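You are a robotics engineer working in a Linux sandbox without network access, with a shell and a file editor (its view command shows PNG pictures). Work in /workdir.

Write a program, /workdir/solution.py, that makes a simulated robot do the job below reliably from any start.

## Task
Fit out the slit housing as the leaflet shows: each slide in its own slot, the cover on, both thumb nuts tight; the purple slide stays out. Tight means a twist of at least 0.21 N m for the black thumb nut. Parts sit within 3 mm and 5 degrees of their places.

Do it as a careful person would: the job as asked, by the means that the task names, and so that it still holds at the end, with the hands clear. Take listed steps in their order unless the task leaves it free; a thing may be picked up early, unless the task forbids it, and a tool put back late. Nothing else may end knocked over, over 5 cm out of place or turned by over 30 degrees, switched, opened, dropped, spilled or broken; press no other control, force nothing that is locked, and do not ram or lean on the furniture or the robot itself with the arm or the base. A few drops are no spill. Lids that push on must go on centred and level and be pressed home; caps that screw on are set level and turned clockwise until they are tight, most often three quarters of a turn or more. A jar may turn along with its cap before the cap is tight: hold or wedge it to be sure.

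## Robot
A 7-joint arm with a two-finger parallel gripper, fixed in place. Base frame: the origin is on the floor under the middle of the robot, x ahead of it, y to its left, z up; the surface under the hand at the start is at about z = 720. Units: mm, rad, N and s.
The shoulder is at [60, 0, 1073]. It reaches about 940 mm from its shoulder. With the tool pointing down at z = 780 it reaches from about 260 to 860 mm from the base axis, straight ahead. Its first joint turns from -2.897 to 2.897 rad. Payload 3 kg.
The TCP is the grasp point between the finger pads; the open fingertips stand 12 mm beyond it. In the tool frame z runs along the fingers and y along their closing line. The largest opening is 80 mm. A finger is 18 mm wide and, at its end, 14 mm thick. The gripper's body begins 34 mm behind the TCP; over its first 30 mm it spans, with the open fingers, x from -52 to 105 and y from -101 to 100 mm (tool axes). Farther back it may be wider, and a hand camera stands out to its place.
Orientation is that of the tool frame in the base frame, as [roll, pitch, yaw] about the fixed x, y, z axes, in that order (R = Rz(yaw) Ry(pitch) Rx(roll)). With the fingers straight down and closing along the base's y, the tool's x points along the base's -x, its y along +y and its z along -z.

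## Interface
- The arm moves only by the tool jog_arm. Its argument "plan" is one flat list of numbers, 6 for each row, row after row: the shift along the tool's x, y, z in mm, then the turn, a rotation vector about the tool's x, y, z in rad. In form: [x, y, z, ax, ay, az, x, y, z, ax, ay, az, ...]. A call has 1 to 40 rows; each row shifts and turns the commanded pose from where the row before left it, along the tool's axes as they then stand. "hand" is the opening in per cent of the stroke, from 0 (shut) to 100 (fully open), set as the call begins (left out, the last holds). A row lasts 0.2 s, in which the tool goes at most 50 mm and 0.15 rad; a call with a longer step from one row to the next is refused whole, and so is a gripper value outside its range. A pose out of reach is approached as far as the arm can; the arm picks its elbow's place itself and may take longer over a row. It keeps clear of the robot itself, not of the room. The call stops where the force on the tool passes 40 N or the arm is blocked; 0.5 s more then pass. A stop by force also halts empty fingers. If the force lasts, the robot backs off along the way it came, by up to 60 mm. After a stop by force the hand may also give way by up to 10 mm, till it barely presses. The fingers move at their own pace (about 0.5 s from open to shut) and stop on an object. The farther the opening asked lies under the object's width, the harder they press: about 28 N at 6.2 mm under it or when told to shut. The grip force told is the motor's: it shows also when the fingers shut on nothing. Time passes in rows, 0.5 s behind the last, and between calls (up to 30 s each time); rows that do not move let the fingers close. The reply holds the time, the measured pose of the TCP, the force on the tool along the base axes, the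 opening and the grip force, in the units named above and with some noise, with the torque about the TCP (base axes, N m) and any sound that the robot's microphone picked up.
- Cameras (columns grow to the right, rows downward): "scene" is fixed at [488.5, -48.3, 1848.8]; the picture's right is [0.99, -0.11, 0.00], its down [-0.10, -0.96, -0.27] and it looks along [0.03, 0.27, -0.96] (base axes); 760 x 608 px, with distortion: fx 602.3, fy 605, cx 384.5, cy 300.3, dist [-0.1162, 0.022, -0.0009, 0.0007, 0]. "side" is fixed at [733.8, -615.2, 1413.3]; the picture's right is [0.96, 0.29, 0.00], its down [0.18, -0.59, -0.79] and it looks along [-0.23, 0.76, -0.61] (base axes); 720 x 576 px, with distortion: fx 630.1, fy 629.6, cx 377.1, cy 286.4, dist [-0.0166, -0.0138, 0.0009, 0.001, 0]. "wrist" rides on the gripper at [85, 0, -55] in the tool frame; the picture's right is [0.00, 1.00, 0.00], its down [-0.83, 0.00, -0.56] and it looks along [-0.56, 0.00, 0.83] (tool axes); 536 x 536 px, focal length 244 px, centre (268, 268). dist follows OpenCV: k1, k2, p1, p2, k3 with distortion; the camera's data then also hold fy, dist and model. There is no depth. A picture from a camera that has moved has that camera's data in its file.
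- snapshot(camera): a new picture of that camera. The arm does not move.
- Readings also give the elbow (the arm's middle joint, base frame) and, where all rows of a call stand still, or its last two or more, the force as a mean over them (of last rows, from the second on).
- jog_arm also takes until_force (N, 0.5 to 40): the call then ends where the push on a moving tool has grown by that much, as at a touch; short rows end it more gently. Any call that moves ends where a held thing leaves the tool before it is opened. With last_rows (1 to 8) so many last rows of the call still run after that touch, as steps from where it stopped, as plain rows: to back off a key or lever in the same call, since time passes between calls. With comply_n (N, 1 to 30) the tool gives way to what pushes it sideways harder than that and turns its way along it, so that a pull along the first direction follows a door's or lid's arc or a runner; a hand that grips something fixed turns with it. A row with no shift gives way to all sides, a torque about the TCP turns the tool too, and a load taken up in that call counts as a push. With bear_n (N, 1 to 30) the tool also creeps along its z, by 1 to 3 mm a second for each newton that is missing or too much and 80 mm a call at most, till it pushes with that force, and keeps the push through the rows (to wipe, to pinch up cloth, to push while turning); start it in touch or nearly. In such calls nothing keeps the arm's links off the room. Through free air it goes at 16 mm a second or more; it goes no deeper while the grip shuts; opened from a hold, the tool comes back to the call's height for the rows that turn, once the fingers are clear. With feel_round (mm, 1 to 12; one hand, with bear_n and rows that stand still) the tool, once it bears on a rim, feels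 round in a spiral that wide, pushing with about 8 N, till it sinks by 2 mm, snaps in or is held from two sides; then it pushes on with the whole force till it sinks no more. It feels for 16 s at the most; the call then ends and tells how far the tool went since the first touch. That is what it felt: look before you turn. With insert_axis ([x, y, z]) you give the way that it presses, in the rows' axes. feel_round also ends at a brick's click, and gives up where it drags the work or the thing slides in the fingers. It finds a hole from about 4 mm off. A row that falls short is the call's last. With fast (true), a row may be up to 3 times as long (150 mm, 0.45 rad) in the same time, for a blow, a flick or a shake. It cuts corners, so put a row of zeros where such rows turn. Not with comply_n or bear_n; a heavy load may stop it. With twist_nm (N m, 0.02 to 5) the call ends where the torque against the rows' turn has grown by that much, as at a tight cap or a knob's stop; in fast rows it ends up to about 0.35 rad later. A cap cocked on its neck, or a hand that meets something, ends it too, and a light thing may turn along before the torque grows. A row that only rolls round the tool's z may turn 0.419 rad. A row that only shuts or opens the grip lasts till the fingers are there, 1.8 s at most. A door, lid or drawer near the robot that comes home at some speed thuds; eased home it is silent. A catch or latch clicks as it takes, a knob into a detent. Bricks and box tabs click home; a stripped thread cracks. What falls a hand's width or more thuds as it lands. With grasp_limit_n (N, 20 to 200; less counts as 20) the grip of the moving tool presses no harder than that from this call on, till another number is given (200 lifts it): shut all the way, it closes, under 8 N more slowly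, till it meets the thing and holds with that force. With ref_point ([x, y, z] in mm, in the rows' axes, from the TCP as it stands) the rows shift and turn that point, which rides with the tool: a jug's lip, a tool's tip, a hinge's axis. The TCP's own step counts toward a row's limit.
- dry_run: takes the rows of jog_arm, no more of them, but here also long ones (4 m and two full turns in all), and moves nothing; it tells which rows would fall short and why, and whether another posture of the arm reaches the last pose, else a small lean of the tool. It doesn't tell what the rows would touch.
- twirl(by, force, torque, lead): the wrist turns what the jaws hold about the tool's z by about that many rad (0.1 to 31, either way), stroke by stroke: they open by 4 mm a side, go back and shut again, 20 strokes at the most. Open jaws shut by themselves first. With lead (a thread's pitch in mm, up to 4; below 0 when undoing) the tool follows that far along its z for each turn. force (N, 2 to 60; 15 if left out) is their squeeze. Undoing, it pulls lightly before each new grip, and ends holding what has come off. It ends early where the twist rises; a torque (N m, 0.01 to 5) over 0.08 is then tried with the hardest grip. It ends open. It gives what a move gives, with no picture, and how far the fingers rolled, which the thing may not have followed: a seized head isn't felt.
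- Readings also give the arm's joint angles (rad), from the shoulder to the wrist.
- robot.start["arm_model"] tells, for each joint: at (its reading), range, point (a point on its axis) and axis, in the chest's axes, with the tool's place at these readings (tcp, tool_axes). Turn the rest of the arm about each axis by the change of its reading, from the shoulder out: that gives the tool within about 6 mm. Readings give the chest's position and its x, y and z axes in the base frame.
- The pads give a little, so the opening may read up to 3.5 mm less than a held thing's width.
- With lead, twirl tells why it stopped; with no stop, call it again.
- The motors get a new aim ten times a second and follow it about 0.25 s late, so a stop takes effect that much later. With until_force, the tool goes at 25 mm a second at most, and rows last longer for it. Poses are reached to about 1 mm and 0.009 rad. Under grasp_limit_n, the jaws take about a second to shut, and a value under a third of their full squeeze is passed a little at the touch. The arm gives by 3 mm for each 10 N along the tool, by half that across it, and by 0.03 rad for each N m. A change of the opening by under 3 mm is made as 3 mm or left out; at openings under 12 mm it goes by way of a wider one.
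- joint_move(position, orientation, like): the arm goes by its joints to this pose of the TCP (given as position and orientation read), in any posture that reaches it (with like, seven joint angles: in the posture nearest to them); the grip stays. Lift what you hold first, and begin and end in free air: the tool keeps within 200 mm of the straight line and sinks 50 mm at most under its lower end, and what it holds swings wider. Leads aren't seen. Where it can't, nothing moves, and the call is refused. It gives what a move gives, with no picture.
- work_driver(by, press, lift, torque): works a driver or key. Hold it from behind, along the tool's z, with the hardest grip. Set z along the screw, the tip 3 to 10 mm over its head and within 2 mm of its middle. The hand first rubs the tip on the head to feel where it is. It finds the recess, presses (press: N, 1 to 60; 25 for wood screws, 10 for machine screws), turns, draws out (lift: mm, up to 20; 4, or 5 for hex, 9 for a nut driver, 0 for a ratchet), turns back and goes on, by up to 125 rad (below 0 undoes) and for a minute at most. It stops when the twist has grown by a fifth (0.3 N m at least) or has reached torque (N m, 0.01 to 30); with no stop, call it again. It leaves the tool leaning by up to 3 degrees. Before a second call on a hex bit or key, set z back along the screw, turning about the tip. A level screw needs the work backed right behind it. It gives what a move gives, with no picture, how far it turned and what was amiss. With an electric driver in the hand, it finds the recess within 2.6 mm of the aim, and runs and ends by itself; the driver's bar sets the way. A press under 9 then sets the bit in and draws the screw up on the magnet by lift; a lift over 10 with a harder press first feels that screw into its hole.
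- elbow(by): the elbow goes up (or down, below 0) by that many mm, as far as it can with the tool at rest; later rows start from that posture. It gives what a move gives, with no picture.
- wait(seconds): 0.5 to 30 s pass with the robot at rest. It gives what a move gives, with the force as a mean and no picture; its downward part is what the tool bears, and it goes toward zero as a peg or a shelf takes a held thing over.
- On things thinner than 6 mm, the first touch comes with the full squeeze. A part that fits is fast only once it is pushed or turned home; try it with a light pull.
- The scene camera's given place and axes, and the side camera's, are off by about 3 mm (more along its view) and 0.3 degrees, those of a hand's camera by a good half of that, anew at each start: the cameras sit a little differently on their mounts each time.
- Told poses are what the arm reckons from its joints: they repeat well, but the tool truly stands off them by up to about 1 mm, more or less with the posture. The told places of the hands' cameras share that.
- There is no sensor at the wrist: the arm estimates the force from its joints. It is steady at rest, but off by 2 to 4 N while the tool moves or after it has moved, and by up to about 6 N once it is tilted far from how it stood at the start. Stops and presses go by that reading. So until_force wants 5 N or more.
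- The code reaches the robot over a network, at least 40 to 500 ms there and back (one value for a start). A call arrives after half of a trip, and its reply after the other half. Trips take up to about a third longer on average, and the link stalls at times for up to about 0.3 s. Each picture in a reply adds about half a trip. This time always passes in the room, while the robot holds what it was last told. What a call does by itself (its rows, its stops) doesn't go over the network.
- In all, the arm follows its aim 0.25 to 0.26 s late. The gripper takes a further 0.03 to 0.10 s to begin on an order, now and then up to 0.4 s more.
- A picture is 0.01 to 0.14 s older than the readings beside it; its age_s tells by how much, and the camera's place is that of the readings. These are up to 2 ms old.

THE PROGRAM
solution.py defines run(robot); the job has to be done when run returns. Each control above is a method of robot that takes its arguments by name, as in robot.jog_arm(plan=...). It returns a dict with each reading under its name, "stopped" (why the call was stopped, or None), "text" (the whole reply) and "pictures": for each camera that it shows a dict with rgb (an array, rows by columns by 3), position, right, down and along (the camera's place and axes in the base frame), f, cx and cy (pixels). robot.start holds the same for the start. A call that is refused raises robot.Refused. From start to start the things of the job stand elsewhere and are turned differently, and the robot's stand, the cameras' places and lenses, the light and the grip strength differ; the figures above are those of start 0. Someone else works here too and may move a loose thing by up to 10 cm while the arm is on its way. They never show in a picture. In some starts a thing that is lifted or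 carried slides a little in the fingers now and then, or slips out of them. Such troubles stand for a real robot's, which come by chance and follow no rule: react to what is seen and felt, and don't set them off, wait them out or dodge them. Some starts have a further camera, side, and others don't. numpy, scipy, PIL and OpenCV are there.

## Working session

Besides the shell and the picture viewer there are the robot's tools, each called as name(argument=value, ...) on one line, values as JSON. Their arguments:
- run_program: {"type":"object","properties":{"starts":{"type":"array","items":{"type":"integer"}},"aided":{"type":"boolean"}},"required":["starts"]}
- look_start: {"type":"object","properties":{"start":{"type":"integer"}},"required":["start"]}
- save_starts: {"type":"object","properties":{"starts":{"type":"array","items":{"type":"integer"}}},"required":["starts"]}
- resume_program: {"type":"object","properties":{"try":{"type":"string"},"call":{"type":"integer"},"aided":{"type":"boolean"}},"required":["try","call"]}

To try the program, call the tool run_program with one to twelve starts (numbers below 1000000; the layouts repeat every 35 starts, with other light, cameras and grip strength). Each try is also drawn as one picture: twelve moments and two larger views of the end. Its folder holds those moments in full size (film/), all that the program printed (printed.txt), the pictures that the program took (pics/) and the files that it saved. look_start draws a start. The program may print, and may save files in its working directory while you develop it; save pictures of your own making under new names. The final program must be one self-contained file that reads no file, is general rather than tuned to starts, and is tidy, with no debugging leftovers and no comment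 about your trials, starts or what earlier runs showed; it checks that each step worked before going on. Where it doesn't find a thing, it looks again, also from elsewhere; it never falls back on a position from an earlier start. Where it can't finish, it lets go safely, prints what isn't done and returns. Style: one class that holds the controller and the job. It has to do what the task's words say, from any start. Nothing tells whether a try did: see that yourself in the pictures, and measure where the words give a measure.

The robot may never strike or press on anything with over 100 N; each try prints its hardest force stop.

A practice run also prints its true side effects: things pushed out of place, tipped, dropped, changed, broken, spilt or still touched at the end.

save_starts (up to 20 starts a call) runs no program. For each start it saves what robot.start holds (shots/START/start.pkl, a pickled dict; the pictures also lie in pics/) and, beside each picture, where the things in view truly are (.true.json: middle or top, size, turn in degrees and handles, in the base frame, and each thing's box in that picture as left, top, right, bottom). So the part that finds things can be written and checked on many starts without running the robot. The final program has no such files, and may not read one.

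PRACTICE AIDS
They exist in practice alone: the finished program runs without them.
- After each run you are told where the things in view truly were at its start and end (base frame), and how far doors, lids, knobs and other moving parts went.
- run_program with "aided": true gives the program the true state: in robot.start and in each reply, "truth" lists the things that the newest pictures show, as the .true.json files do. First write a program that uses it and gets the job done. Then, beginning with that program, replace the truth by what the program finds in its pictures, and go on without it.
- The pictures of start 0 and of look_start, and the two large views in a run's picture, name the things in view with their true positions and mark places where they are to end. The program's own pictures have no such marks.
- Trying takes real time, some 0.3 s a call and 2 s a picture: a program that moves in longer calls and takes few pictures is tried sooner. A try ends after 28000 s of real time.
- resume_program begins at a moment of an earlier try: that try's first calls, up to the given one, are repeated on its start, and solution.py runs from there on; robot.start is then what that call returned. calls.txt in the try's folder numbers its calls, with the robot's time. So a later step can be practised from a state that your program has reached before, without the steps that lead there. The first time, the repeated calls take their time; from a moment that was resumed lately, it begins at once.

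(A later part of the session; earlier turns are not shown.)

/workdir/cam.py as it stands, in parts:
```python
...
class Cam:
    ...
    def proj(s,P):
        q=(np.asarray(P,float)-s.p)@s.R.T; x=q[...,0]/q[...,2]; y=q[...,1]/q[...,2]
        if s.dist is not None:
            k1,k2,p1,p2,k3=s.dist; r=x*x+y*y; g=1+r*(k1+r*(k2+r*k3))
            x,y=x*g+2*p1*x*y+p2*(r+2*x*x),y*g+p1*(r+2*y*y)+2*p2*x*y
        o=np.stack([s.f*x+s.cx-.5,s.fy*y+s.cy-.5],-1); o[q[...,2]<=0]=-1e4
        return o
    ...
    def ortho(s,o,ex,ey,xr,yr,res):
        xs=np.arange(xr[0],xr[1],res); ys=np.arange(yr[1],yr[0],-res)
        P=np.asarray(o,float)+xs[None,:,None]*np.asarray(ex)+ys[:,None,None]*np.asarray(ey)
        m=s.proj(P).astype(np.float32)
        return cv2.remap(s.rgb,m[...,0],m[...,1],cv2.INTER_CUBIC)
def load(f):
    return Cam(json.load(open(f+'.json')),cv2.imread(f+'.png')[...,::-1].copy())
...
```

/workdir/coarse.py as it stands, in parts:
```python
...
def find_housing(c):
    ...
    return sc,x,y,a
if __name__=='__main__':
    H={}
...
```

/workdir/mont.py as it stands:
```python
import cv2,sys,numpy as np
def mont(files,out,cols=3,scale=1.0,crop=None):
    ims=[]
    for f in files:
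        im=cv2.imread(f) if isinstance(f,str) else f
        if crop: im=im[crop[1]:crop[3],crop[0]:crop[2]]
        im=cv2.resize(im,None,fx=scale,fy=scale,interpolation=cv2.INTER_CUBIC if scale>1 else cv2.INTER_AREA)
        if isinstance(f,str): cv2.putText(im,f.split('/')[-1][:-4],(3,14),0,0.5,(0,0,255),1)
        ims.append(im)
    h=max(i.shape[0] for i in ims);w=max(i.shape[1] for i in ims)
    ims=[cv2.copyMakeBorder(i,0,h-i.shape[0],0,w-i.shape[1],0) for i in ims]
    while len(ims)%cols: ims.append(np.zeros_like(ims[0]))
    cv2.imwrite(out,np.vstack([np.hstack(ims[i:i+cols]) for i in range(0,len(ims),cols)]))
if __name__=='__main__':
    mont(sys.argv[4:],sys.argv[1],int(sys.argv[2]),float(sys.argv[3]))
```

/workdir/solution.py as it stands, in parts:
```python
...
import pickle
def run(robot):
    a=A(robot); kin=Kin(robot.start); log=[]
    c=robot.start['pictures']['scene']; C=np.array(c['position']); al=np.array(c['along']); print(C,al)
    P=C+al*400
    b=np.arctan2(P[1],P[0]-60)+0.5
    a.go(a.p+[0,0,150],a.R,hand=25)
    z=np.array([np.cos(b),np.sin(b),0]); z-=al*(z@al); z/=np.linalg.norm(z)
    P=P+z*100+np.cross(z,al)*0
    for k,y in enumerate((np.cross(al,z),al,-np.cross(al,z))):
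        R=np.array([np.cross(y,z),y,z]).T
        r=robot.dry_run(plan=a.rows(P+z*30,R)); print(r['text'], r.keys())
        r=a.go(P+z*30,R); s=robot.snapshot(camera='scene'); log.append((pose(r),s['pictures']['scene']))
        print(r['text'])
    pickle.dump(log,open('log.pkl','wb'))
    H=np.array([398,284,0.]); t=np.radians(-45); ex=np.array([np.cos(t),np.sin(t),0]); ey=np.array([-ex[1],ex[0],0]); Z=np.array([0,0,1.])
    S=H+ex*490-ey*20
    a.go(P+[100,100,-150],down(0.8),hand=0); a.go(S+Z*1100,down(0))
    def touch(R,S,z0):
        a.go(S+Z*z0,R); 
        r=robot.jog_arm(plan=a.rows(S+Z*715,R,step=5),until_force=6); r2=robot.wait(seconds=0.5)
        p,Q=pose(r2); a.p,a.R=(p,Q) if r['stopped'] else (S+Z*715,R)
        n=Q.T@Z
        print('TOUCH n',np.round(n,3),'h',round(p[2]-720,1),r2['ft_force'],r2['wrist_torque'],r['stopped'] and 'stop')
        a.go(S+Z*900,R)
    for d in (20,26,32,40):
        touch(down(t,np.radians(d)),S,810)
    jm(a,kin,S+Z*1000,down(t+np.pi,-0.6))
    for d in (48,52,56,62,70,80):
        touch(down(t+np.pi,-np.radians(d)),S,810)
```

```bash
cd /workdir; cut -c1-250 runs/007_start31/printed.txt | grep -v "^go .*None\|^chest\|^ft\|^wrist\|^width\|^gripper\|^clock\|^elbow" | head -32; python3 -c "
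from cam import *
from mont import mont
import pickle
log=pickle.load(open('runs/007_start31/log.pkl','rb'));ims=[]
for (p,R),d in log:
    c=Cam(d); v=R.T@(p-c.p); print(np.round(v))
    ax=0 if abs(v[1])>abs(v[0]) else 1
    im=c.ortho(p,R[:,ax],-R[:,2],(-130,130),(-25,230),0.4)[...,::-1].copy()
    for x in range(-120,130,20):
        cv2.line(im,(int((x+130)*2.5),0),(int((x+130)*2.5),700),(0,0,255) if x else (0,255,255),1); cv2.putText(im,str(x),(int((x+130)*2.5),632),0,.4,(0,255,255))
    for y in range(-20,230,20):
        cv2.line(im,(0,int((230-y)*2.5)),(700,int((230-y)*2.5)),(0,0,255),1); cv2.putText(im,str(y),(0,int((230-y)*2.5)),0,.4,(0,255,255))
    ims.append(im)
mont(ims,'v/a.png',3)
"
```

```text
[ 160.5    7.4 1776.1] [ 0.2003  0.3811 -0.9026]
every row is in reach dict_keys(['stopped', 'text', 'every row is in reach', 'pictures'])
position: [276.3, 271.0, 1471.0]
orientation: [0.15, -1.126, -2.054]
joint angles: [0.894, -1.091, -0.016, 2.515, 2.297, 0.457, 0.869]
joints allow a turn about the tool's z of: [2.094, -2.967]
every row is in reach dict_keys(['stopped', 'text', 'every row is in reach', 'pictures'])
position: [276.6, 271.5, 1470.7]
orientation: [-1.133, -0.063, -0.348]
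joint angles: [1.41, -1.129, -0.286, 2.4, 2.635, 0.168, 1.752]
joints allow a turn about the tool's z of: [0.524, -4.538]
would fall short: row 6, 7, 8, 9, 10, 11, 12 (row 6: joint 5, 7 at its end (1 is at the shoulder); short by 1.0 mm and 0.105 rad; another posture of the arm reaches the last pose) dict_keys(['stopped', 'text', 'would fall short', 'pictures'])
position: [277.5, 271.0, 1470.4]
orientation: [-1.056, 0.541, -0.028]
joint angles: [1.567, -1.169, -0.398, 2.36, 2.878, 0.11, 2.047]
out of reach, approached as far as the arm can: row 6 (row 6: joint 5, 7 at its end (1 is at the shoulder); short by 1.0 mm and 0.105 rad)
joints allow a turn about the tool's z of: [0.0, -5.236]
TOUCH n [-0.687 -0.564  0.457] h 928.1 [-1.0, 0.4, -2.1] [0.6, 0.06, -0.24] None
TOUCH n [-0.624 -0.576  0.528] h 938.0 [-2.3, 2.5, -1.0] [0.54, 0.19, -0.46] None
TOUCH n [-0.566 -0.576  0.59 ] h 933.8 [-0.9, 0.9, -1.6] [0.74, -0.06, -0.29] None
TOUCH n [-0.479 -0.576  0.662] h 925.5 [-1.1, 1.2, -0.7] [0.63, 0.04, -0.38] None
jm [ 730.  -77. 1000.] [ 0.2 -0.2 -0.5] [ 0.53  0.37 -0.65  2.02 -0.45  0.41 -2.01] 0.0 [0.48, 0.358, -0.6, 2.012, -0.501, 0.419, -1.977] None 65.2
TOUCH n [ 0.741  0.001 -0.672] h 14.8 [-1.0, -0.1, 0.4] [0.15, 0.07, 0.22] stop
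TOUCH n [ 0.789 -0.001 -0.615] h 14.9 [-0.5, 0.6, 0.9] [0.06, 0.14, 0.16] stop
TOUCH n [ 0.828  0.    -0.56 ] h 17.6 [-1.5, 1.7, 0.0] [0.1, 0.11, 0.03] stop
TOUCH n [ 0.884 -0.003 -0.468] h 25.1 [-2.6, -0.5, -0.4] [0.13, 0.05, 0.1] stop
TOUCH n [ 0.94  -0.004 -0.34 ] h 33.8 [-2.5, 0.2, 0.2] [0.19, 0.02, 0.1] stop
TOUCH n [ 0.984  0.004 -0.177] h 43.5 [-1.8, 0.8, -0.1] [0.27, 0.04, 0.14] stop
[-399.   -1.  130.]
[ -0. 399. 131.]
[251. 310. 131.]
```

View /workdir/v/a.png

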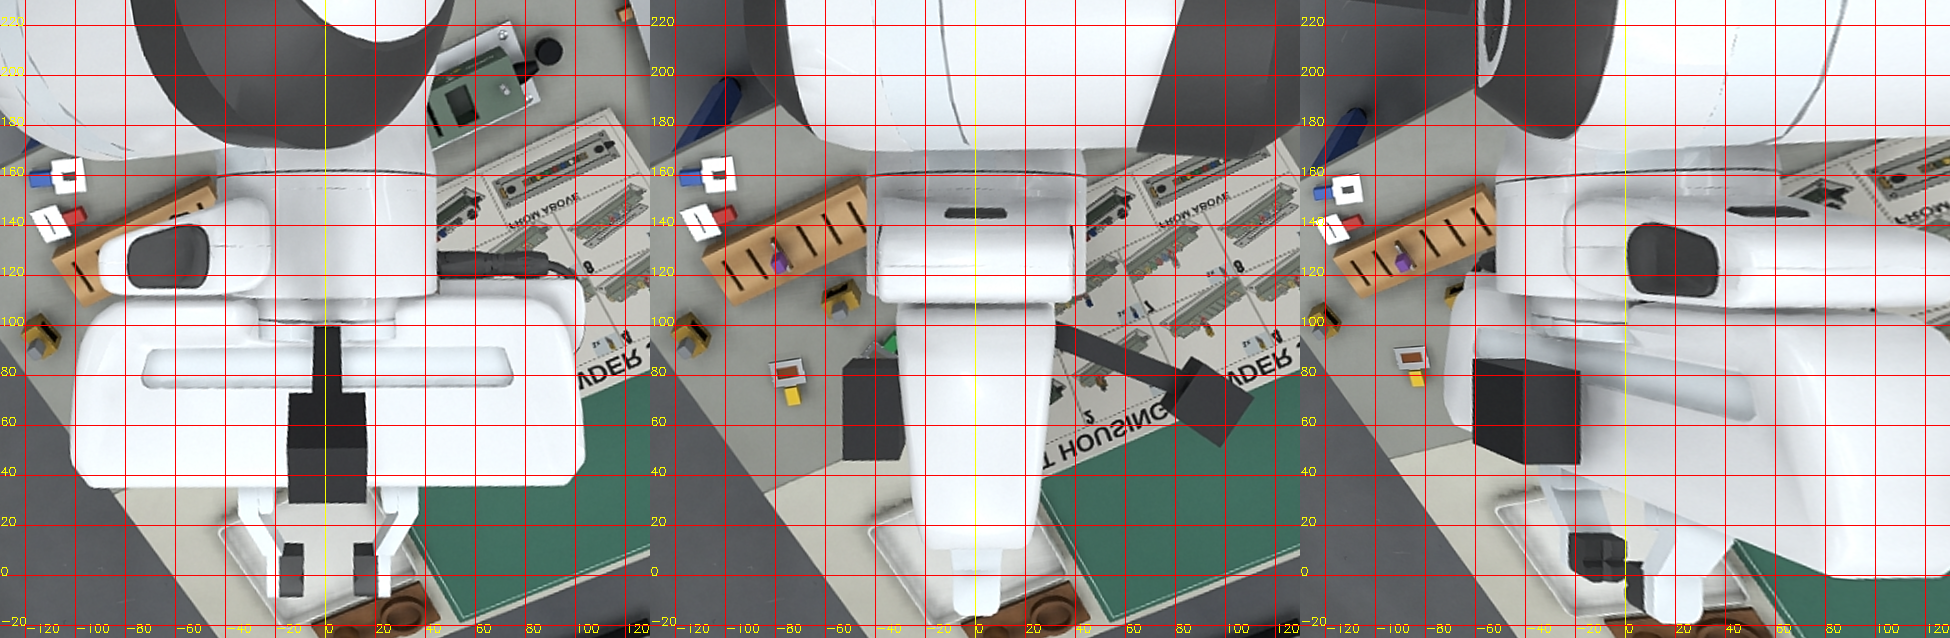

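```bash
cd /workdir; python3 -c "
from cam import *
from mont import mont
import pickle
from scipy.spatial.transform import Rotation as Rot
np.set_printoptions(precision=2,suppress=True,linewidth=150)
ims=[]
for s in range(10):
    d=pickle.load(open(f'shots/{s}/start.pkl','rb')); c=Cam(d['pictures']['wrist']); R=Rot.from_euler('xyz',d['orientation']).as_matrix()
    print(s,R.T@(c.p-d['position']),np.degrees(Rot.from_matrix(R.T@c.R.T).as_euler('xyz')),c.f,c.cx,c.cy,d['width'],d['pictures']['wrist'].keys() if s==0 else '')
    im=cv2.resize(c.rgb[320:480,90:200,::-1],None,fx=3,fy=3,interpolation=cv2.INTER_CUBIC)
    P=np.array([[x,y,z] for x in(-9,9) for y in(-40,-54) for z in(-12,12)])@R.T+d['position']
    for u in c.proj(P): cv2.circle(im,(int((u[0]-90+.5)*3),int((u[1]-320+.5)*3)),2,(0,0,255),-1)
    ims.append(im)
mont(ims,'v/a.png',5)
"
```

```text
0 [ 84.2   -0.85 -55.  ] [-34.27   0.03  90.01] 244.4 268.0 268.0 80.0 dict_keys(['position', 'right', 'down', 'along', 'f', 'cx', 'cy', 'age_s', 'rgb'])
1 [ 84.6   -0.93 -55.1 ] [-34.24  -0.1   89.89] 244.4 268.0 268.0 79.9 
2 [ 84.4  -0.2 -55.3] [-34.21  -0.18  89.92] 244.4 268.0 268.0 80.0 
3 [ 85.01  -0.38 -54.93] [-34.27   0.05  89.94] 244.4 268.0 268.0 80.0 
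4 [ 84.7   -0.57 -55.2 ] [-34.2   -0.01  89.95] 244.4 268.0 268.0 80.1 
5 [ 84.7   -0.87 -54.8 ] [-34.19  -0.    89.97] 244.4 268.0 268.0 80.1 
6 [ 84.4   -0.32 -55.2 ] [-34.21  -0.01  89.94] 244.4 268.0 268.0 80.0 
7 [ 84.59  -0.76 -55.17] [-34.13  -0.07  89.99] 244.4 268.0 268.0 80.0 
8 [ 84.4   -0.36 -55.2 ] [-34.25  -0.03  89.92] 244.4 268.0 268.0 80.0 
9 [ 84.7  -0.6 -55.3] [-34.24  -0.06  90.  ] 244.4 268.0 268.0 80.0 
```

View /workdir/v/a.png

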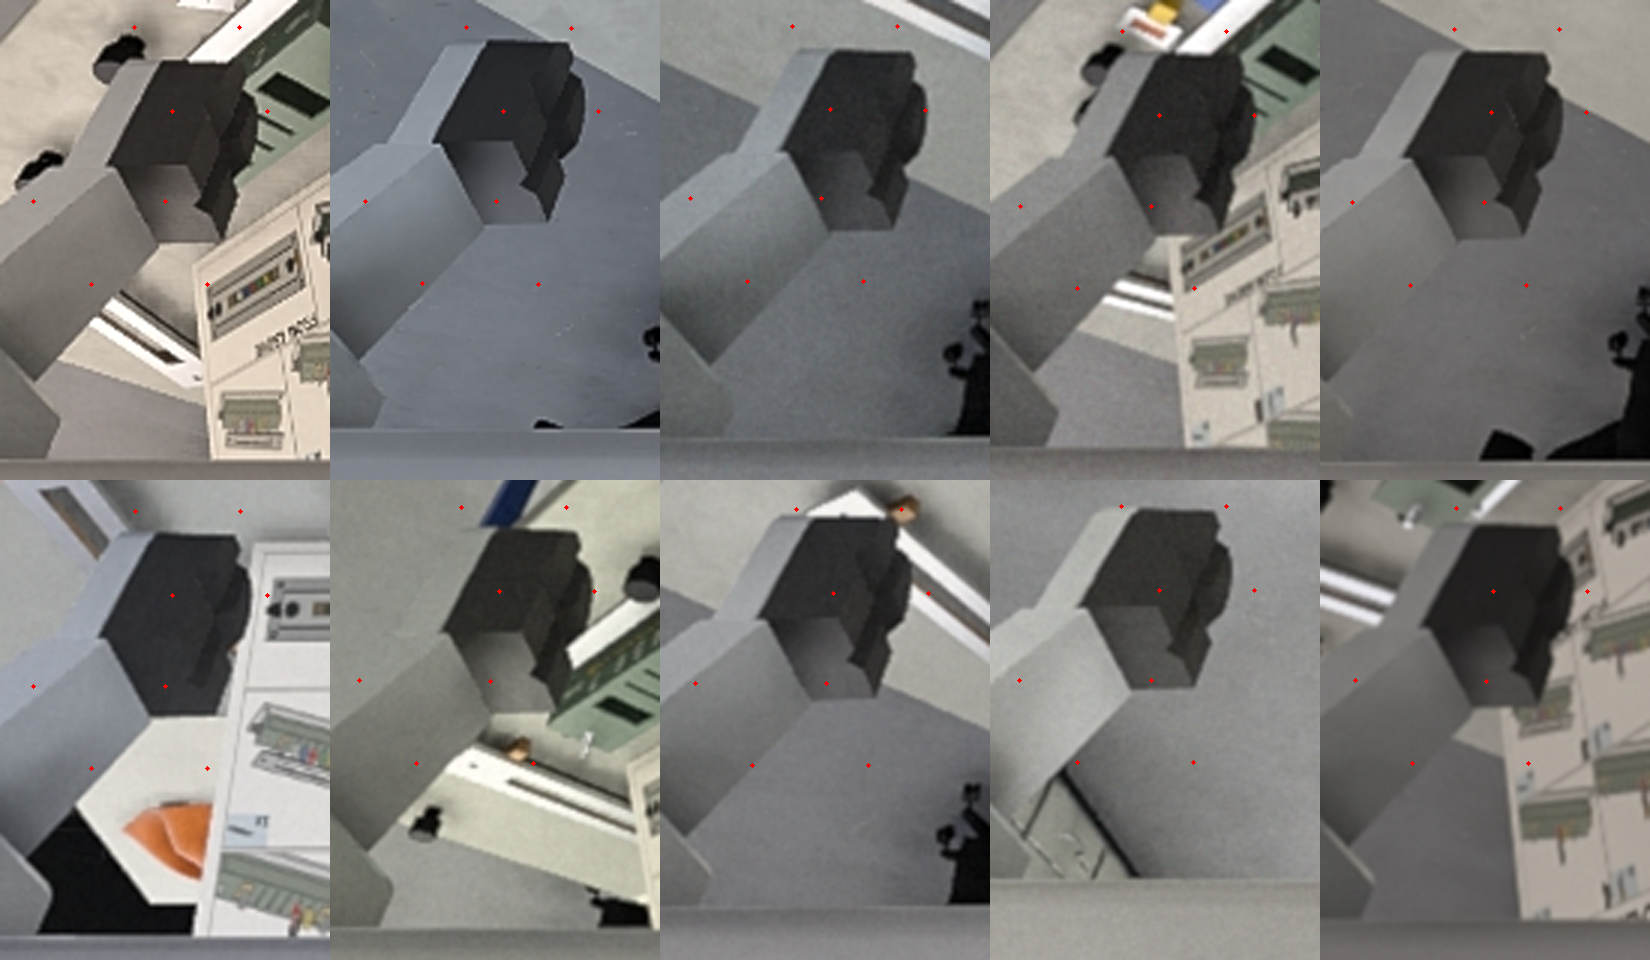

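```bash
mkdir -p /workdir/src; cd /workdir; cat > src/00_head.py <<'E'
"""Fit out the slit housing as its leaflet shows.

The hand's camera surveys the bench, and models of the things are fitted to the
edges in its pictures.  Grips and paths are planned against these models.  Units
are mm, rad and N; a pose is a 4 x 4 matrix in the robot's base frame.
"""
import itertools
from types import SimpleNamespace

import cv2
import numpy as np
from scipy.spatial.transform import Rotation

X, Y, Z = np.eye(3)
DEG = np.pi / 180


def shift(x=0.0, y=0.0, z=0.0):
    pose = np.eye(4)
    pose[:3, 3] = x, y, z
    return pose


def turn(vector):
    pose = np.eye(4)
    pose[:3, :3] = cv2.Rodrigues(np.asarray(vector, float))[0]
    return pose


def flat(x, y, z, yaw):
    return shift(x, y, z) @ turn(yaw * Z)


def invert(pose):
    return np.linalg.inv(pose)


def place(pose, points):
    return np.asarray(points, float) @ pose[:3, :3].T + pose[:3, 3]


def yaw_of(pose):
    return np.arctan2(pose[1, 0], pose[0, 0])


def rotvec(matrix):
    return Rotation.from_matrix(np.array(matrix[..., :3, :3])).as_rotvec()


def norm(vectors):
    return np.linalg.norm(vectors, axis=-1)


def apart(a, b):
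    """Distance and angle between two poses."""
    return norm(a[:3, 3] - b[:3, 3]), norm(rotvec(invert(a) @ b))


def blend(a, b, share):
    pose = a @ turn(share * rotvec(invert(a) @ b))
    pose[:3, 3] = a[:3, 3] + share * (b[:3, 3] - a[:3, 3])
    return pose


def box(x0, x1, y0, y1, z0, z1, pose=np.eye(4)):
    """A box is the pose of its middle, with its half sizes in the last row."""
    solid = pose @ shift((x0 + x1) / 2, (y0 + y1) / 2, (z0 + z1) / 2)
    solid[3, :3] = abs(x1 - x0) / 2, abs(y1 - y0) / 2, abs(z1 - z0) / 2
    return solid


def carry(pose, boxes):
    """The boxes as they stand when their frame has this pose (or these poses)."""
    boxes = np.array(boxes, float).reshape(-1, 4, 4)
    bare = boxes.copy()
    bare[:, 3, :3] = 0
    moved = np.asarray(pose)[..., None, :, :] @ bare
    moved[..., 3, :3] = boxes[:, 3, :3]
    return moved


def point_gaps(points, boxes):
    """Distance from each point to each box."""
    local = np.einsum("...kj,kji->...ki", points[..., None, :] - boxes[:, :3, 3], boxes[:, :3, :3])
    return norm(np.maximum(abs(local) - boxes[:, 3, :3], 0))


def box_gaps(movers, fixed, far=30.0):
    """Least gap, up to `far`, between each set of movers (n, m, 4, 4) and the fixed boxes."""
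    gaps = np.full(len(movers), far)
    near = point_gaps(movers[..., :3, 3], fixed) - norm(movers[..., 3, :3])[..., None] < far
    n, m, k = np.nonzero(near)
    a, b = movers[n, m], fixed[k]
    rot = a[:, :3, :3].transpose(0, 2, 1) @ b[:, :3, :3]
    offset = np.einsum("nj,nji->ni", b[:, :3, 3] - a[:, :3, 3], a[:, :3, :3])
    own, other = np.broadcast_to(np.eye(3), rot.shape), rot.transpose(0, 2, 1)
    axes = np.concatenate([own, other, np.cross(own[:, :, None], other[:, None]).reshape(-1, 9, 3)], 1)
    length = norm(axes)
    gap = abs(axes @ offset[..., None]) - abs(axes) @ a[:, 3, :3, None] - abs(axes @ rot) @ b[:, 3, :3, None]
    gap = np.where(length > 1e-3, gap[..., 0] / np.maximum(length, 1e-3), -np.inf)
    np.minimum.at(gaps, n, gap.max(1))
    return gaps


def hidden(eye, points, boxes):
    """Whether a box lies between the eye and each point."""
    if not len(boxes) or not len(points):
        return np.zeros(len(points), bool)
    start = np.einsum("kj,kji->ki", eye - boxes[:, :3, 3], boxes[:, :3, :3])
    ray = np.einsum("nj,kji->nki", points - eye, boxes[:, :3, :3])
    ray[abs(ray) < 1e-9] = 1e-9
    half = boxes[:, 3, :3] - 0.15
    one, two = (-half - start) / ray, (half - start) / ray
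    enter, leave = np.minimum(one, two).max(-1), np.maximum(one, two).min(-1)
    return ((enter < leave) & (enter < 1) & (enter > 0)).any(1)

E
cat > src/10_models.py <<'E'

# The hand, in the tool frame, without its fingers.
HAND = [box(-23, 23, -103, 103, -62, -34), box(-32, 32, -103, 103, -112, -62),
        box(-52, -25, -16, 16, -88, -45), box(-45, 45, -104, 104, -165, -112),
        box(-14, 14, -14, 14, -14, 14, shift(92.5, 0, -68.5) @ turn(-34 * DEG * Y)),
        box(-30, 30, -7, 7, -6, 6, shift(56, 0, -86) @ turn(-24 * DEG * Y))]
TIP = 12.0  # the fingertips stand this far beyond the TCP
DOWN = turn(np.pi * Y)  # fingers down, closing along y, camera on the -x side
CAMERA_TILT = 34.2 * DEG
E
cat > src/20_arm.py <<'E'


class SlitHousingJob:
    """The robot's controller and the job."""

    def __init__(self, robot):
        self.robot = robot
        self.things = {}
        self.held = None
        self.bench = None
        self.mount = np.eye(4)  # the true camera frame in the told one
        self.opening = 80.0
        self.note(robot.start)
        self.aim = self.pose
        model = robot.start["arm_model"]
        axes, origin = np.array(robot.start["chest axes"]), np.array(robot.start["chest position"])
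        self.rest = np.array(model["at"])
        self.low, self.high = np.array(model["range"]).T
        self.pivots = np.array(model["point"]) @ axes + origin
        self.axes = np.array(model["axis"]) @ axes
        self.axes /= norm(self.axes)[:, None]
        self.tool = shift(*(np.array(model["tcp"]) @ axes + origin)) @ turn(
            rotvec((np.array(model["tool_axes"]) @ axes).T))

    # ------------------------------------------------------------ kinematics

    def forward(self, joints):
        """Tool poses, joint pivots and joint axes for rows of joint angles."""
        count = len(joints)
        rot, origin = np.tile(np.eye(3), (count, 1, 1)), np.zeros((count, 3))
        pivots, axes = np.zeros((count, 7, 3)), np.zeros((count, 7, 3))
        for i, (pivot, axis) in enumerate(zip(self.pivots, self.axes)):
            pivots[:, i], axes[:, i] = rot @ pivot + origin, rot @ axis
            angle = (joints[:, i] - self.rest[i])[:, None, None]
            cross = np.cross(np.eye(3), axis)
            rot = rot @ (np.eye(3) + np.sin(angle) * cross + (1 - np.cos(angle)) * cross @ cross)
            origin = pivots[:, i] - rot @ pivot
        poses = np.tile(np.eye(4), (count, 1, 1))
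        poses[:, :3, :3], poses[:, :3, 3] = rot, origin
        return poses @ self.tool, pivots, axes

    def solve(self, goals, joints, rounds=45, ease=0.25):
        """Joint angles for the goal poses, from these seeds; also which goals were reached."""
        joints = np.array(joints, float)
        goals = np.broadcast_to(goals, (len(joints), 4, 4))
        middle, span = (self.high + self.low) / 2, (self.high - self.low) / 2
        for left in range(rounds, -1, -1):
            poses, pivots, axes = self.forward(joints)
            error = np.hstack([(goals[:, :3, 3] - poses[:, :3, 3]) / 300,
                               rotvec(goals[:, :3, :3] @ poses[:, :3, :3].transpose(0, 2, 1))])
            if not left:
                return joints, norm(error) < 0.003
            columns = np.concatenate([np.cross(axes, poses[:, None, :3, 3] - pivots) / 300, axes], 2)
            rows = columns.transpose(0, 2, 1)
            drift = -ease * (left > 8) * ((joints - middle) / span) ** 5
            drift[:, 2] -= 0.2 * ease * (left > 8) * joints[:, 2]
            wanted = error[..., None] - rows @ drift[..., None]
            step = drift + (columns @ np.linalg.solve(rows @ columns + 1e-3 * np.eye(6), wanted))[..., 0]
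            step /= np.maximum(1, abs(step).max(1, keepdims=True) / 0.4)
            joints = np.clip(joints + step, self.low + 0.04, self.high - 0.04)

    def strain(self, joints):
        """How awkward a posture is: near its joints' ends, stretched, or with the elbow out."""
        room = np.minimum(joints - self.low, self.high - joints)
        return ((np.maximum(0, 0.45 - room) ** 2).sum(-1) * 12 + 0.3 * joints[..., 2] ** 2
                + 0.08 * joints[..., 4] ** 2 + 6 * np.maximum(0, 0.9 - joints[..., 3]) ** 2)

    def posture(self, poses, leave_out=(), seed=None):
        """The best posture at the first pose from which the arm passes through the others."""
        offset = poses[0][:3, 3] - self.pivots[0]
        bearing = np.arctan2(offset[1], offset[0])
        seeds = [[bearing + swing, 0.4, -swing, 2.0, roll, 0.7, spin] for swing, roll, spin in
                 itertools.product((-0.6, 0, 0.6), (-1.2, 0, 1.2), (-2.6, -0.8, 1.0))]
        first, good = self.solve(poses[0], seeds if seed is None else [seed])
        first = joints = first[good]
        cost = np.zeros(len(first))
        for pose in poses:
            if not len(first):
                return None, np.inf
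            after, good = self.solve(pose, joints, 14, 0.1)
            good &= (abs(after - joints).max(1) < 1.2) & (self.link_gaps(after, leave_out) > 5)
            first, joints, cost = first[good], after[good], np.maximum(cost, self.strain(after))[good]
        if not len(first):
            return None, np.inf
        best = np.argmin(cost + 0.02 * abs(first - self.joints).sum(1))
        return first[best], cost[best]

    # ------------------------------------------------------------ clearance

    @staticmethod
    def fingers(opening):
        inner = opening / 2
        return [part for s in (-1, 1) for part in (
            box(-9, 9, s * inner, s * (inner + 14), -12, TIP),
            box(-10, 10, s * (inner + 2), s * (inner + 21), -22, -12),
            box(-11, 11, s * (inner + 4), s * (inner + 27), -36, -22))]

    def obstacles(self, leave_out=()):
        solids = [carry(thing.pose, thing.shape) for name, thing in self.things.items()
                  if name not in leave_out and name != self.held]
        return np.concatenate(solids) if solids else np.zeros((0, 4, 4))

    def load(self):
        """The boxes of the held part, in the tool frame."""
        if self.held is None:
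            return []
        return list(carry(self.in_hand, self.things[self.held].shape))

    def gaps(self, poses, boxes, leave_out=()):
        """Least gap between the things and these boxes of the tool, at each pose."""
        return box_gaps(carry(np.array(poses), boxes), self.obstacles(leave_out))

    def link_gaps(self, joints, leave_out=()):
        """Least gap between the things and the forearm and wrist, taken as balls."""
        poses, pivots, axes = self.forward(joints)
        elbow, wrist, across = pivots[:, 3], pivots[:, 5], axes[:, 5]
        balls = [wrist + s * across for s in (-45, 0, 55)] + [poses[:, :3, 3] - 215 * poses[:, :3, 2]]
        balls += [elbow + s * (wrist - elbow) for s in (0, 0.25, 0.5, 0.75)]
        radii = np.array([62, 62, 62, 58, 95, 95, 95, 100])
        gaps = point_gaps(np.stack(balls, 1), self.obstacles(leave_out)) - radii[:, None]
        return gaps.min((1, 2), initial=100)

    # ------------------------------------------------------------ motion

    def note(self, reply):
        self.reply = reply
        self.pose = shift(*reply["position"])
        self.pose[:3, :3] = Rotation.from_euler("xyz", reply["orientation"]).as_matrix()
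        self.joints = np.array(reply["joint angles"])
        self.width = reply["width"]
        if reply["stopped"]:
            self.aim = self.pose

    def rows(self, goal, pace):
        distance, angle = apart(self.aim, goal)
        count = int(np.clip(np.ceil(max(distance / pace, angle / min(0.12, pace / 100))), 1, 40))
        stations = [blend(self.aim, goal, i / count) for i in range(count + 1)]
        steps = [invert(a) @ b for a, b in zip(stations, stations[1:])]
        return [float(v) for step in steps for v in (*step[:3, 3], *rotvec(step))]

    def line(self, goal, pace=20.0, **options):
        """Move the tool along a straight line; tells why it stopped, if it did."""
        plan = self.rows(goal, pace)
        self.aim = goal
        self.note(self.robot.jog_arm(plan=plan, **options))
        return self.reply["stopped"]

    def set_opening(self, opening, **options):
        self.opening = opening
        self.note(self.robot.jog_arm(plan=[0.0] * 18, hand=float(np.clip(opening / 0.8, 0, 100)), **options))

    def hop(self, pose, joints):
        self.aim = pose
        self.note(self.robot.joint_move(
            position=[float(v) for v in pose[:3, 3]], like=[float(v) for v in joints],
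            orientation=[float(v) for v in Rotation.from_matrix(pose[:3, :3]).as_euler("xyz")]))
        return self.reply["stopped"]

    def route(self, goal, joints):
        """Stations of a low, free way to the goal pose in the given posture."""
        solids = HAND + self.fingers(self.opening) + self.load()
        count = int(max(2, np.ceil(abs(joints - self.joints).max() / 0.7),
                        np.ceil(apart(self.pose, goal)[0] / 170)))
        inward = -self.bench[:3, 1]
        detours = sorted(itertools.product((0, 30, 60, 100, 160, 240, 320), (0, 60, 130)), key=sum)
        for (up, back), steep in itertools.product(detours, (False, True)):
            if steep and not up:
                continue
            shares = np.linspace(0, 1, count + 1)
            shares = shares if steep else shares[1:-1]
            seeds = self.joints + shares[:, None] * (joints - self.joints)
            poses = self.forward(seeds)[0]
            poses[:, :3, 3] = self.pose[:3, 3] + shares[:, None] * (goal - self.pose)[:3, 3] + up * Z + back * inward
            stations, good = self.solve(poses, seeds, 25, 0.1)
            if not good.all():
                poses = self.forward(stations)[0]
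            stations = np.vstack([self.joints, stations, joints])
            if abs(np.diff(stations, axis=0)).max() > 1.1:
                continue
            fine = np.vstack([np.linspace(a, b, 14) for a, b in zip(stations, stations[1:])])
            gaps = np.minimum(self.gaps(self.forward(fine)[0], solids), self.link_gaps(fine))
            ends = np.minimum(gaps[0] - 2 + np.arange(len(gaps)), gaps[-1] - 2 + np.arange(len(gaps))[::-1])
            if (gaps > np.minimum(15, ends)).all():
                return list(zip([*poses, goal], stations[1:]))
        return None

    def travel(self, goal, joints=None):
        """Go through free air to the goal pose."""
        if joints is None:
            joints = self.posture([goal])[0]
        stations = None if joints is None else self.route(goal, joints)
        if stations is None:
            raise RuntimeError("there is no free way for the arm")
        for pose, station in stations:
            if self.hop(pose, station):
                raise RuntimeError("a move was stopped: " + self.reply["stopped"])
E
cat > dev_survey.py <<'E'
import pickle
from types import SimpleNamespace as NS
def run(robot):
    import cam_inline
E
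python3 - <<'E'
cam=open('/workdir/cam.py').read(); co=open('/workdir/coarse.py').read().split("if __name__")[0].replace('from cam import *','')
open('/workdir/dev_survey.py','w').write(cam+co+'''
def run(robot):
    j=SlitHousingJob(robot); NS=SimpleNamespace
    sc,x,y,a=find_housing(Cam(robot.start['pictures']['scene'])); H=flat(x,y,720,a); j.bench=H
    j.things['bench']=NS(pose=H,shape=[box(-700,700,-170,900,-40,80),box(-260,290,0,320,-100,0,shift(0,45,0)@turn(60*DEG*X))])
    log=[]
    def snap(tag):
        s=robot.snapshot(camera='wrist'); log.append(dict(tag=tag,pose=j.pose,width=j.width,pic=s['pictures']['wrist'],truth=s.get('truth'),joints=j.joints))
    def view(x,y,h,yaw,tilt=-CAMERA_TILT):
        R=turn(yaw*Z)@turn(-tilt*Y)@DOWN
        return H@shift(x,y,h)@R@shift(-85,0,55)
    j.set_opening(80)
    for x,y,h,yaw in [(-330,30,300,0),(-190,30,300,0),(-50,10,290,0),(100,10,290,0),(330,10,300,np.pi),(190,10,300,np.pi),(50,10,290,np.pi),(-100,10,290,np.pi)]:
        T=view(x,y,h,yaw)
        q,c=j.posture([T]); t0=j.reply['clock']
        if q is None: print('no posture',x); continue
        try: j.travel(T,q)
        except Exception as e: print('fail',x,e); continue
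        print(x,np.round(c,2),np.round(q,2),np.round(abs(q-j.joints).max(),2),np.round(apart(T,j.pose),3),round(j.reply['clock']-t0,1)); snap('survey')
    pickle.dump(dict(H=H,log=log),open('log.pkl','wb'))
    if STEPS:
      for k in range(8):
        if k<3: j.note(robot.wait(seconds=0.5))
        else: j.line(shift(0.3,0,0)@j.aim)
        p=robot.snapshot(camera='wrist')['pictures']['wrist']
        print(np.round(j.aim[:3,3],2),j.reply['position'],j.reply['orientation'],p['position'],p['along'],j.reply['ft_force'])
STEPS=True
''')
E
cat src/00* src/10* src/20* dev_survey.py > solution.py
```

```text
(no output)
```

run_program(starts=[11])

```text
start 11: the program ran to its end; ended at 37 s after 43 calls; force stops 0; side effects: none; picture: runs/008_start11/film.png
truly, at the start (base frame, mm): yellow attenuator slide middle [6.0, 466.0, 725.0], turned 167.0 degrees; green nickel filter slide middle [253.0, 606.0, 728.0], turned -88.0 degrees; red divergence slit slide middle [392.0, 606.0, 727.0], turned -90.0 degrees; blue beam mask slide middle [239.0, 453.0, 725.0], turned 165.0 degrees; white scatter slit slide middle [372.0, 473.0, 725.0], turned 174.0 degrees; brass foil cassette middle [129.0, 737.0, 749.0], turned 6.0 degrees; brass foil cassette middle [136.0, 454.0, 749.0], turned -137.0 degrees; slotted cover middle [713.0, 564.0, 737.0], turned 98.0 degrees; black thumb nut middle [490.0, 485.0, 733.0], turned 70.0 degrees; black thumb nut middle [609.0, 490.0, 733.0], turned 12.0 degrees; purple pinhole slide middle [59.0, 545.0, 759.0], turned 0.0 degrees; slide block middle [75.0, 545.0, 736.0], turned 0.0 degrees; leaflet middle [410.0, 739.0, 853.0], turned 0.0 degrees
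truly, at the end (base frame, mm): yellow attenuator slide middle [6.0, 466.0, 725.0], turned 167.0 degrees; green nickel filter slide middle [253.0, 606.0, 728.0], turned -88.0 degrees; red divergence slit slide middle [392.0, 606.0, 727.0], turned -90.0 degrees; blue beam mask slide middle [239.0, 453.0, 725.0], turned 165.0 degrees; white scatter slit slide middle [372.0, 473.0, 725.0], turned 174.0 degrees; brass foil cassette middle [129.0, 737.0, 749.0], turned 6.0 degrees; brass foil cassette middle [136.0, 454.0, 749.0], turned -137.0 degrees; slotted cover middle [713.0, 564.0, 737.0], turned 98.0 degrees; black thumb nut middle [490.0, 485.0, 733.0], turned 70.0 degrees; black thumb nut middle [609.0, 490.0, 733.0], turned 12.0 degrees; purple pinhole slide middle [59.0, 545.0, 759.0], turned 0.0 degrees; slide block middle [75.0, 545.0, 736.0], turned 0.0 degrees; leaflet middle [410.0, 739.0, 853.0], turned 0.0 degrees
-330 0.04 [1.32 0.35 0.05 2.01 0.69 1.01 0.96] 0.07 [0.433 0.005] 2.6
-190 0.03 [1.07 0.46 0.07 1.83 0.56 1.17 0.87] 0.02 [1.771 0.003] 3.0
-50 0.02 [0.88 0.63 0.05 1.57 0.46 1.34 0.76] 0.03 [0.416 0.005] 3.0
100 0.11 [0.7  1.08 0.1  0.78 0.33 1.72 0.78] 0.05 [0.522 0.005] 3.0
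330 0.03 [ 0.86  0.84 -0.12  1.31 -0.58  0.65 -1.91] 0.03 [0.455 0.004] 7.0
190 0.05 [ 1.01  0.57 -0.11  1.74 -0.78  0.62 -1.58] 0.03 [0.826 0.003] 2.5
50 0.06 [ 1.2   0.41 -0.1   1.99 -0.88  0.67 -1.3 ] 0.05 [0.432 0.003] 2.3
-100 0.06 [ 1.42  0.31 -0.05  2.12 -0.85  0.8  -1.09] 0.05 [0.652 0.003] 2.2
[241.05 553.86 916.73] [241.4, 554.3, 916.3] [3.14, -0.597, -0.035] [ 280.3  553.6 1009.7] [-6.e-04 -3.e-04 -1.e+00] [1.3, -3.2, -0.7]
[241.05 553.86 916.73] [241.3, 554.3, 916.3] [3.14, -0.597, -0.035] [ 280.3  553.6 1009.7] [-6.e-04 -3.e-04 -1.e+00] [1.3, -3.3, -0.8]
[241.05 553.86 916.73] [241.4, 554.3, 916.3] [3.14, -0.597, -0.035] [ 280.3  553.6 1009.7] [-6.e-04 -3.e-04 -1.e+00] [1.3, -3.2, -1.0]
[241.35 553.86 916.73] [241.3, 554.3, 916.3] [3.14, -0.597, -0.035] [ 280.3  553.6 1009.7] [-6.e-04 -3.e-04 -1.e+00] [1.2, -3.2, -0.9]
[241.65 553.86 916.73] [241.3, 554.3, 916.3] [3.14, -0.597, -0.035] [ 280.3  553.6 1009.7] [-6.e-04 -4.e-04 -1.e+00] [1.2, -3.2, -0.9]
[241.95 553.86 916.73] [241.4, 554.3, 916.3] [3.14, -0.597, -0.035] [ 280.3  553.6 1009.7] [-6.e-04 -3.e-04 -1.e+00] [1.2, -3.2, -0.9]
[242.25 553.86 916.73] [241.8, 553.3, 916.2] [3.14, -0.597, -0.035] [ 280.9  552.6 1009.7] [-8.e-04  0.e+00 -1.e+00] [1.2, -2.9, -1.7]
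[242.55 553.86 916.73] [242.6, 554.0, 916.5] [3.14, -0.597, -0.035] [ 281.7  553.4 1009.5] [-7.e-04  0.e+00 -1.e+00] [0.9, -3.4, -1.3]
```

```bash
cd /workdir; sed -i 's/^STEPS=True/STEPS=False/; s/^        print(x,np.round(c,2).*; snap(/        snap(/' dev_survey.py; cat src/00* src/10* src/20* dev_survey.py > solution.py; python3 mont.py v/a.png 4 0.9 $(ls runs/008_start11/pics/*wrist.png | sed -n 2,9p)
```

```text
(no output)
```

View /workdir/v/a.png

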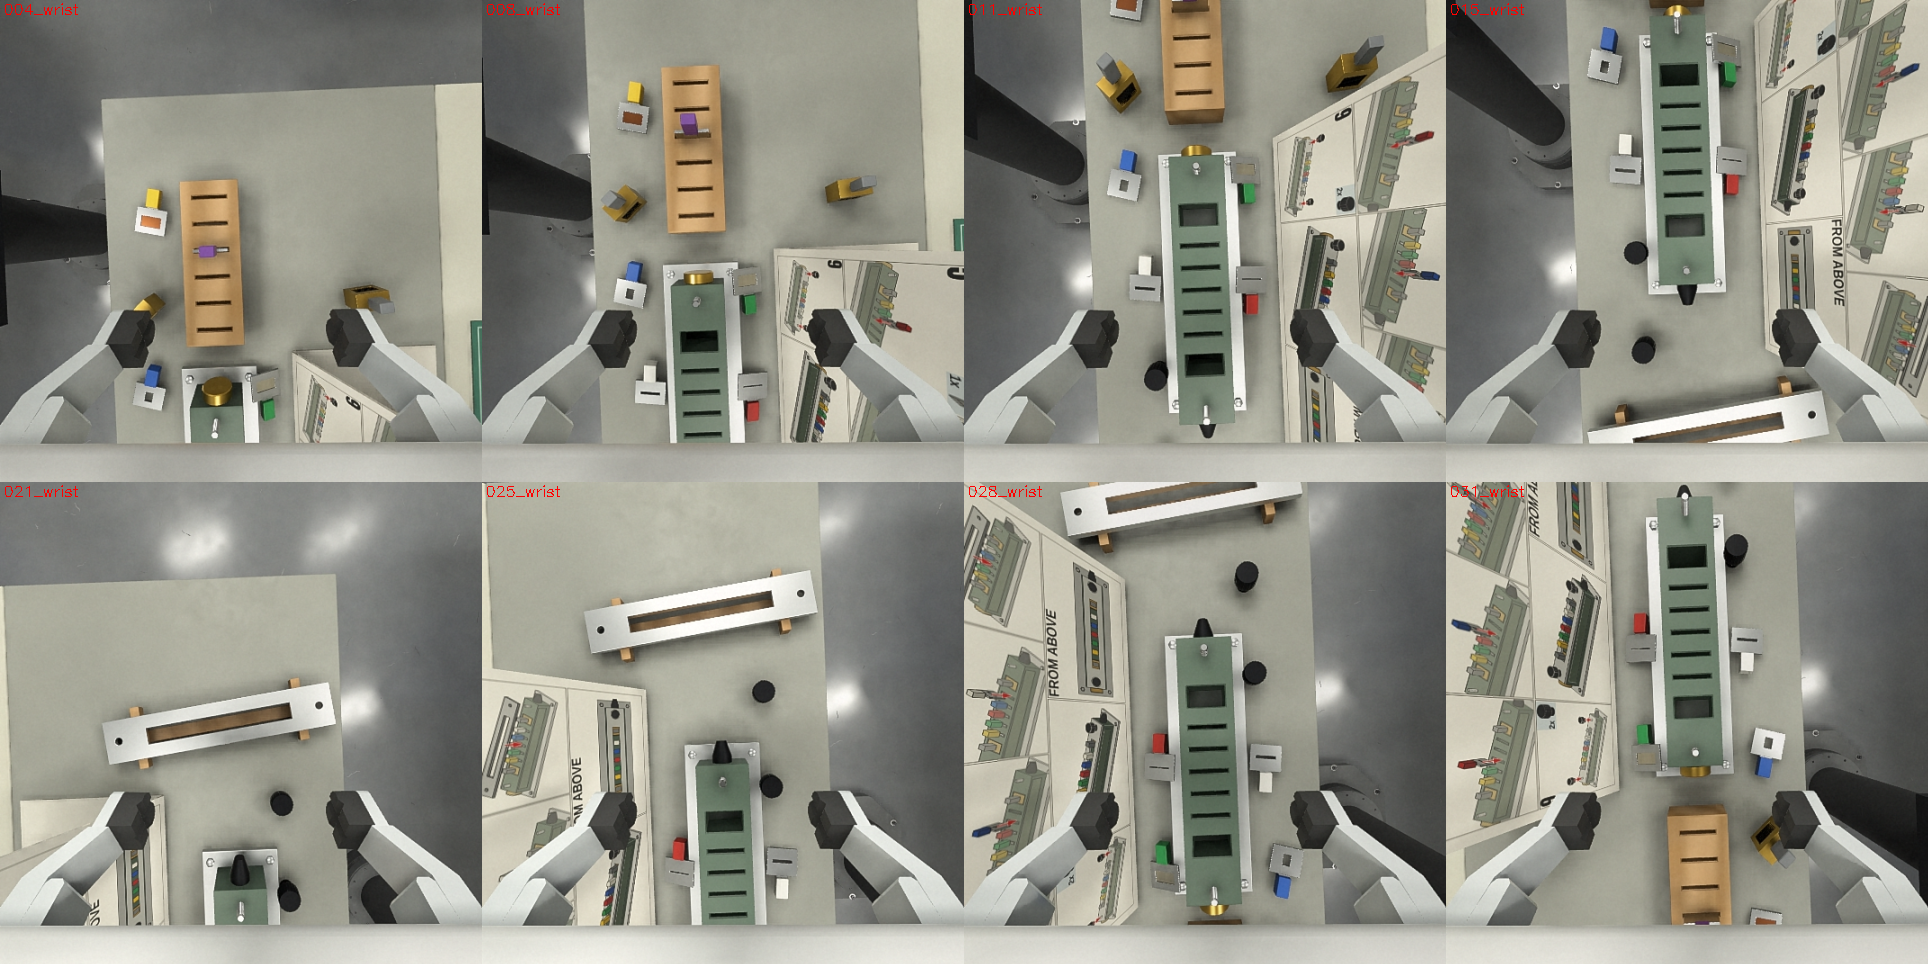

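```bash
cd /workdir; python3 - <<'E'
s=open('dev_survey.py').read()
s=s.replace("[(-330,30,300,0),","[(-390,120,270,0),(-330,-20,290,0),")
s=s.replace("    pickle.dump(dict(H=H","""    try:
        j.travel(H@shift(130,-20,135)@turn(np.pi/2*Z)@turn(-0.2*Y)@DOWN); snap('leaflet')
    except Exception as e: print('fail leaflet',e)
    pickle.dump(dict(H=H""")
open('dev_survey.py','w').write(s)
E
cat src/00* src/10* src/20* dev_survey.py > solution.py
```

```text
(no output)
```

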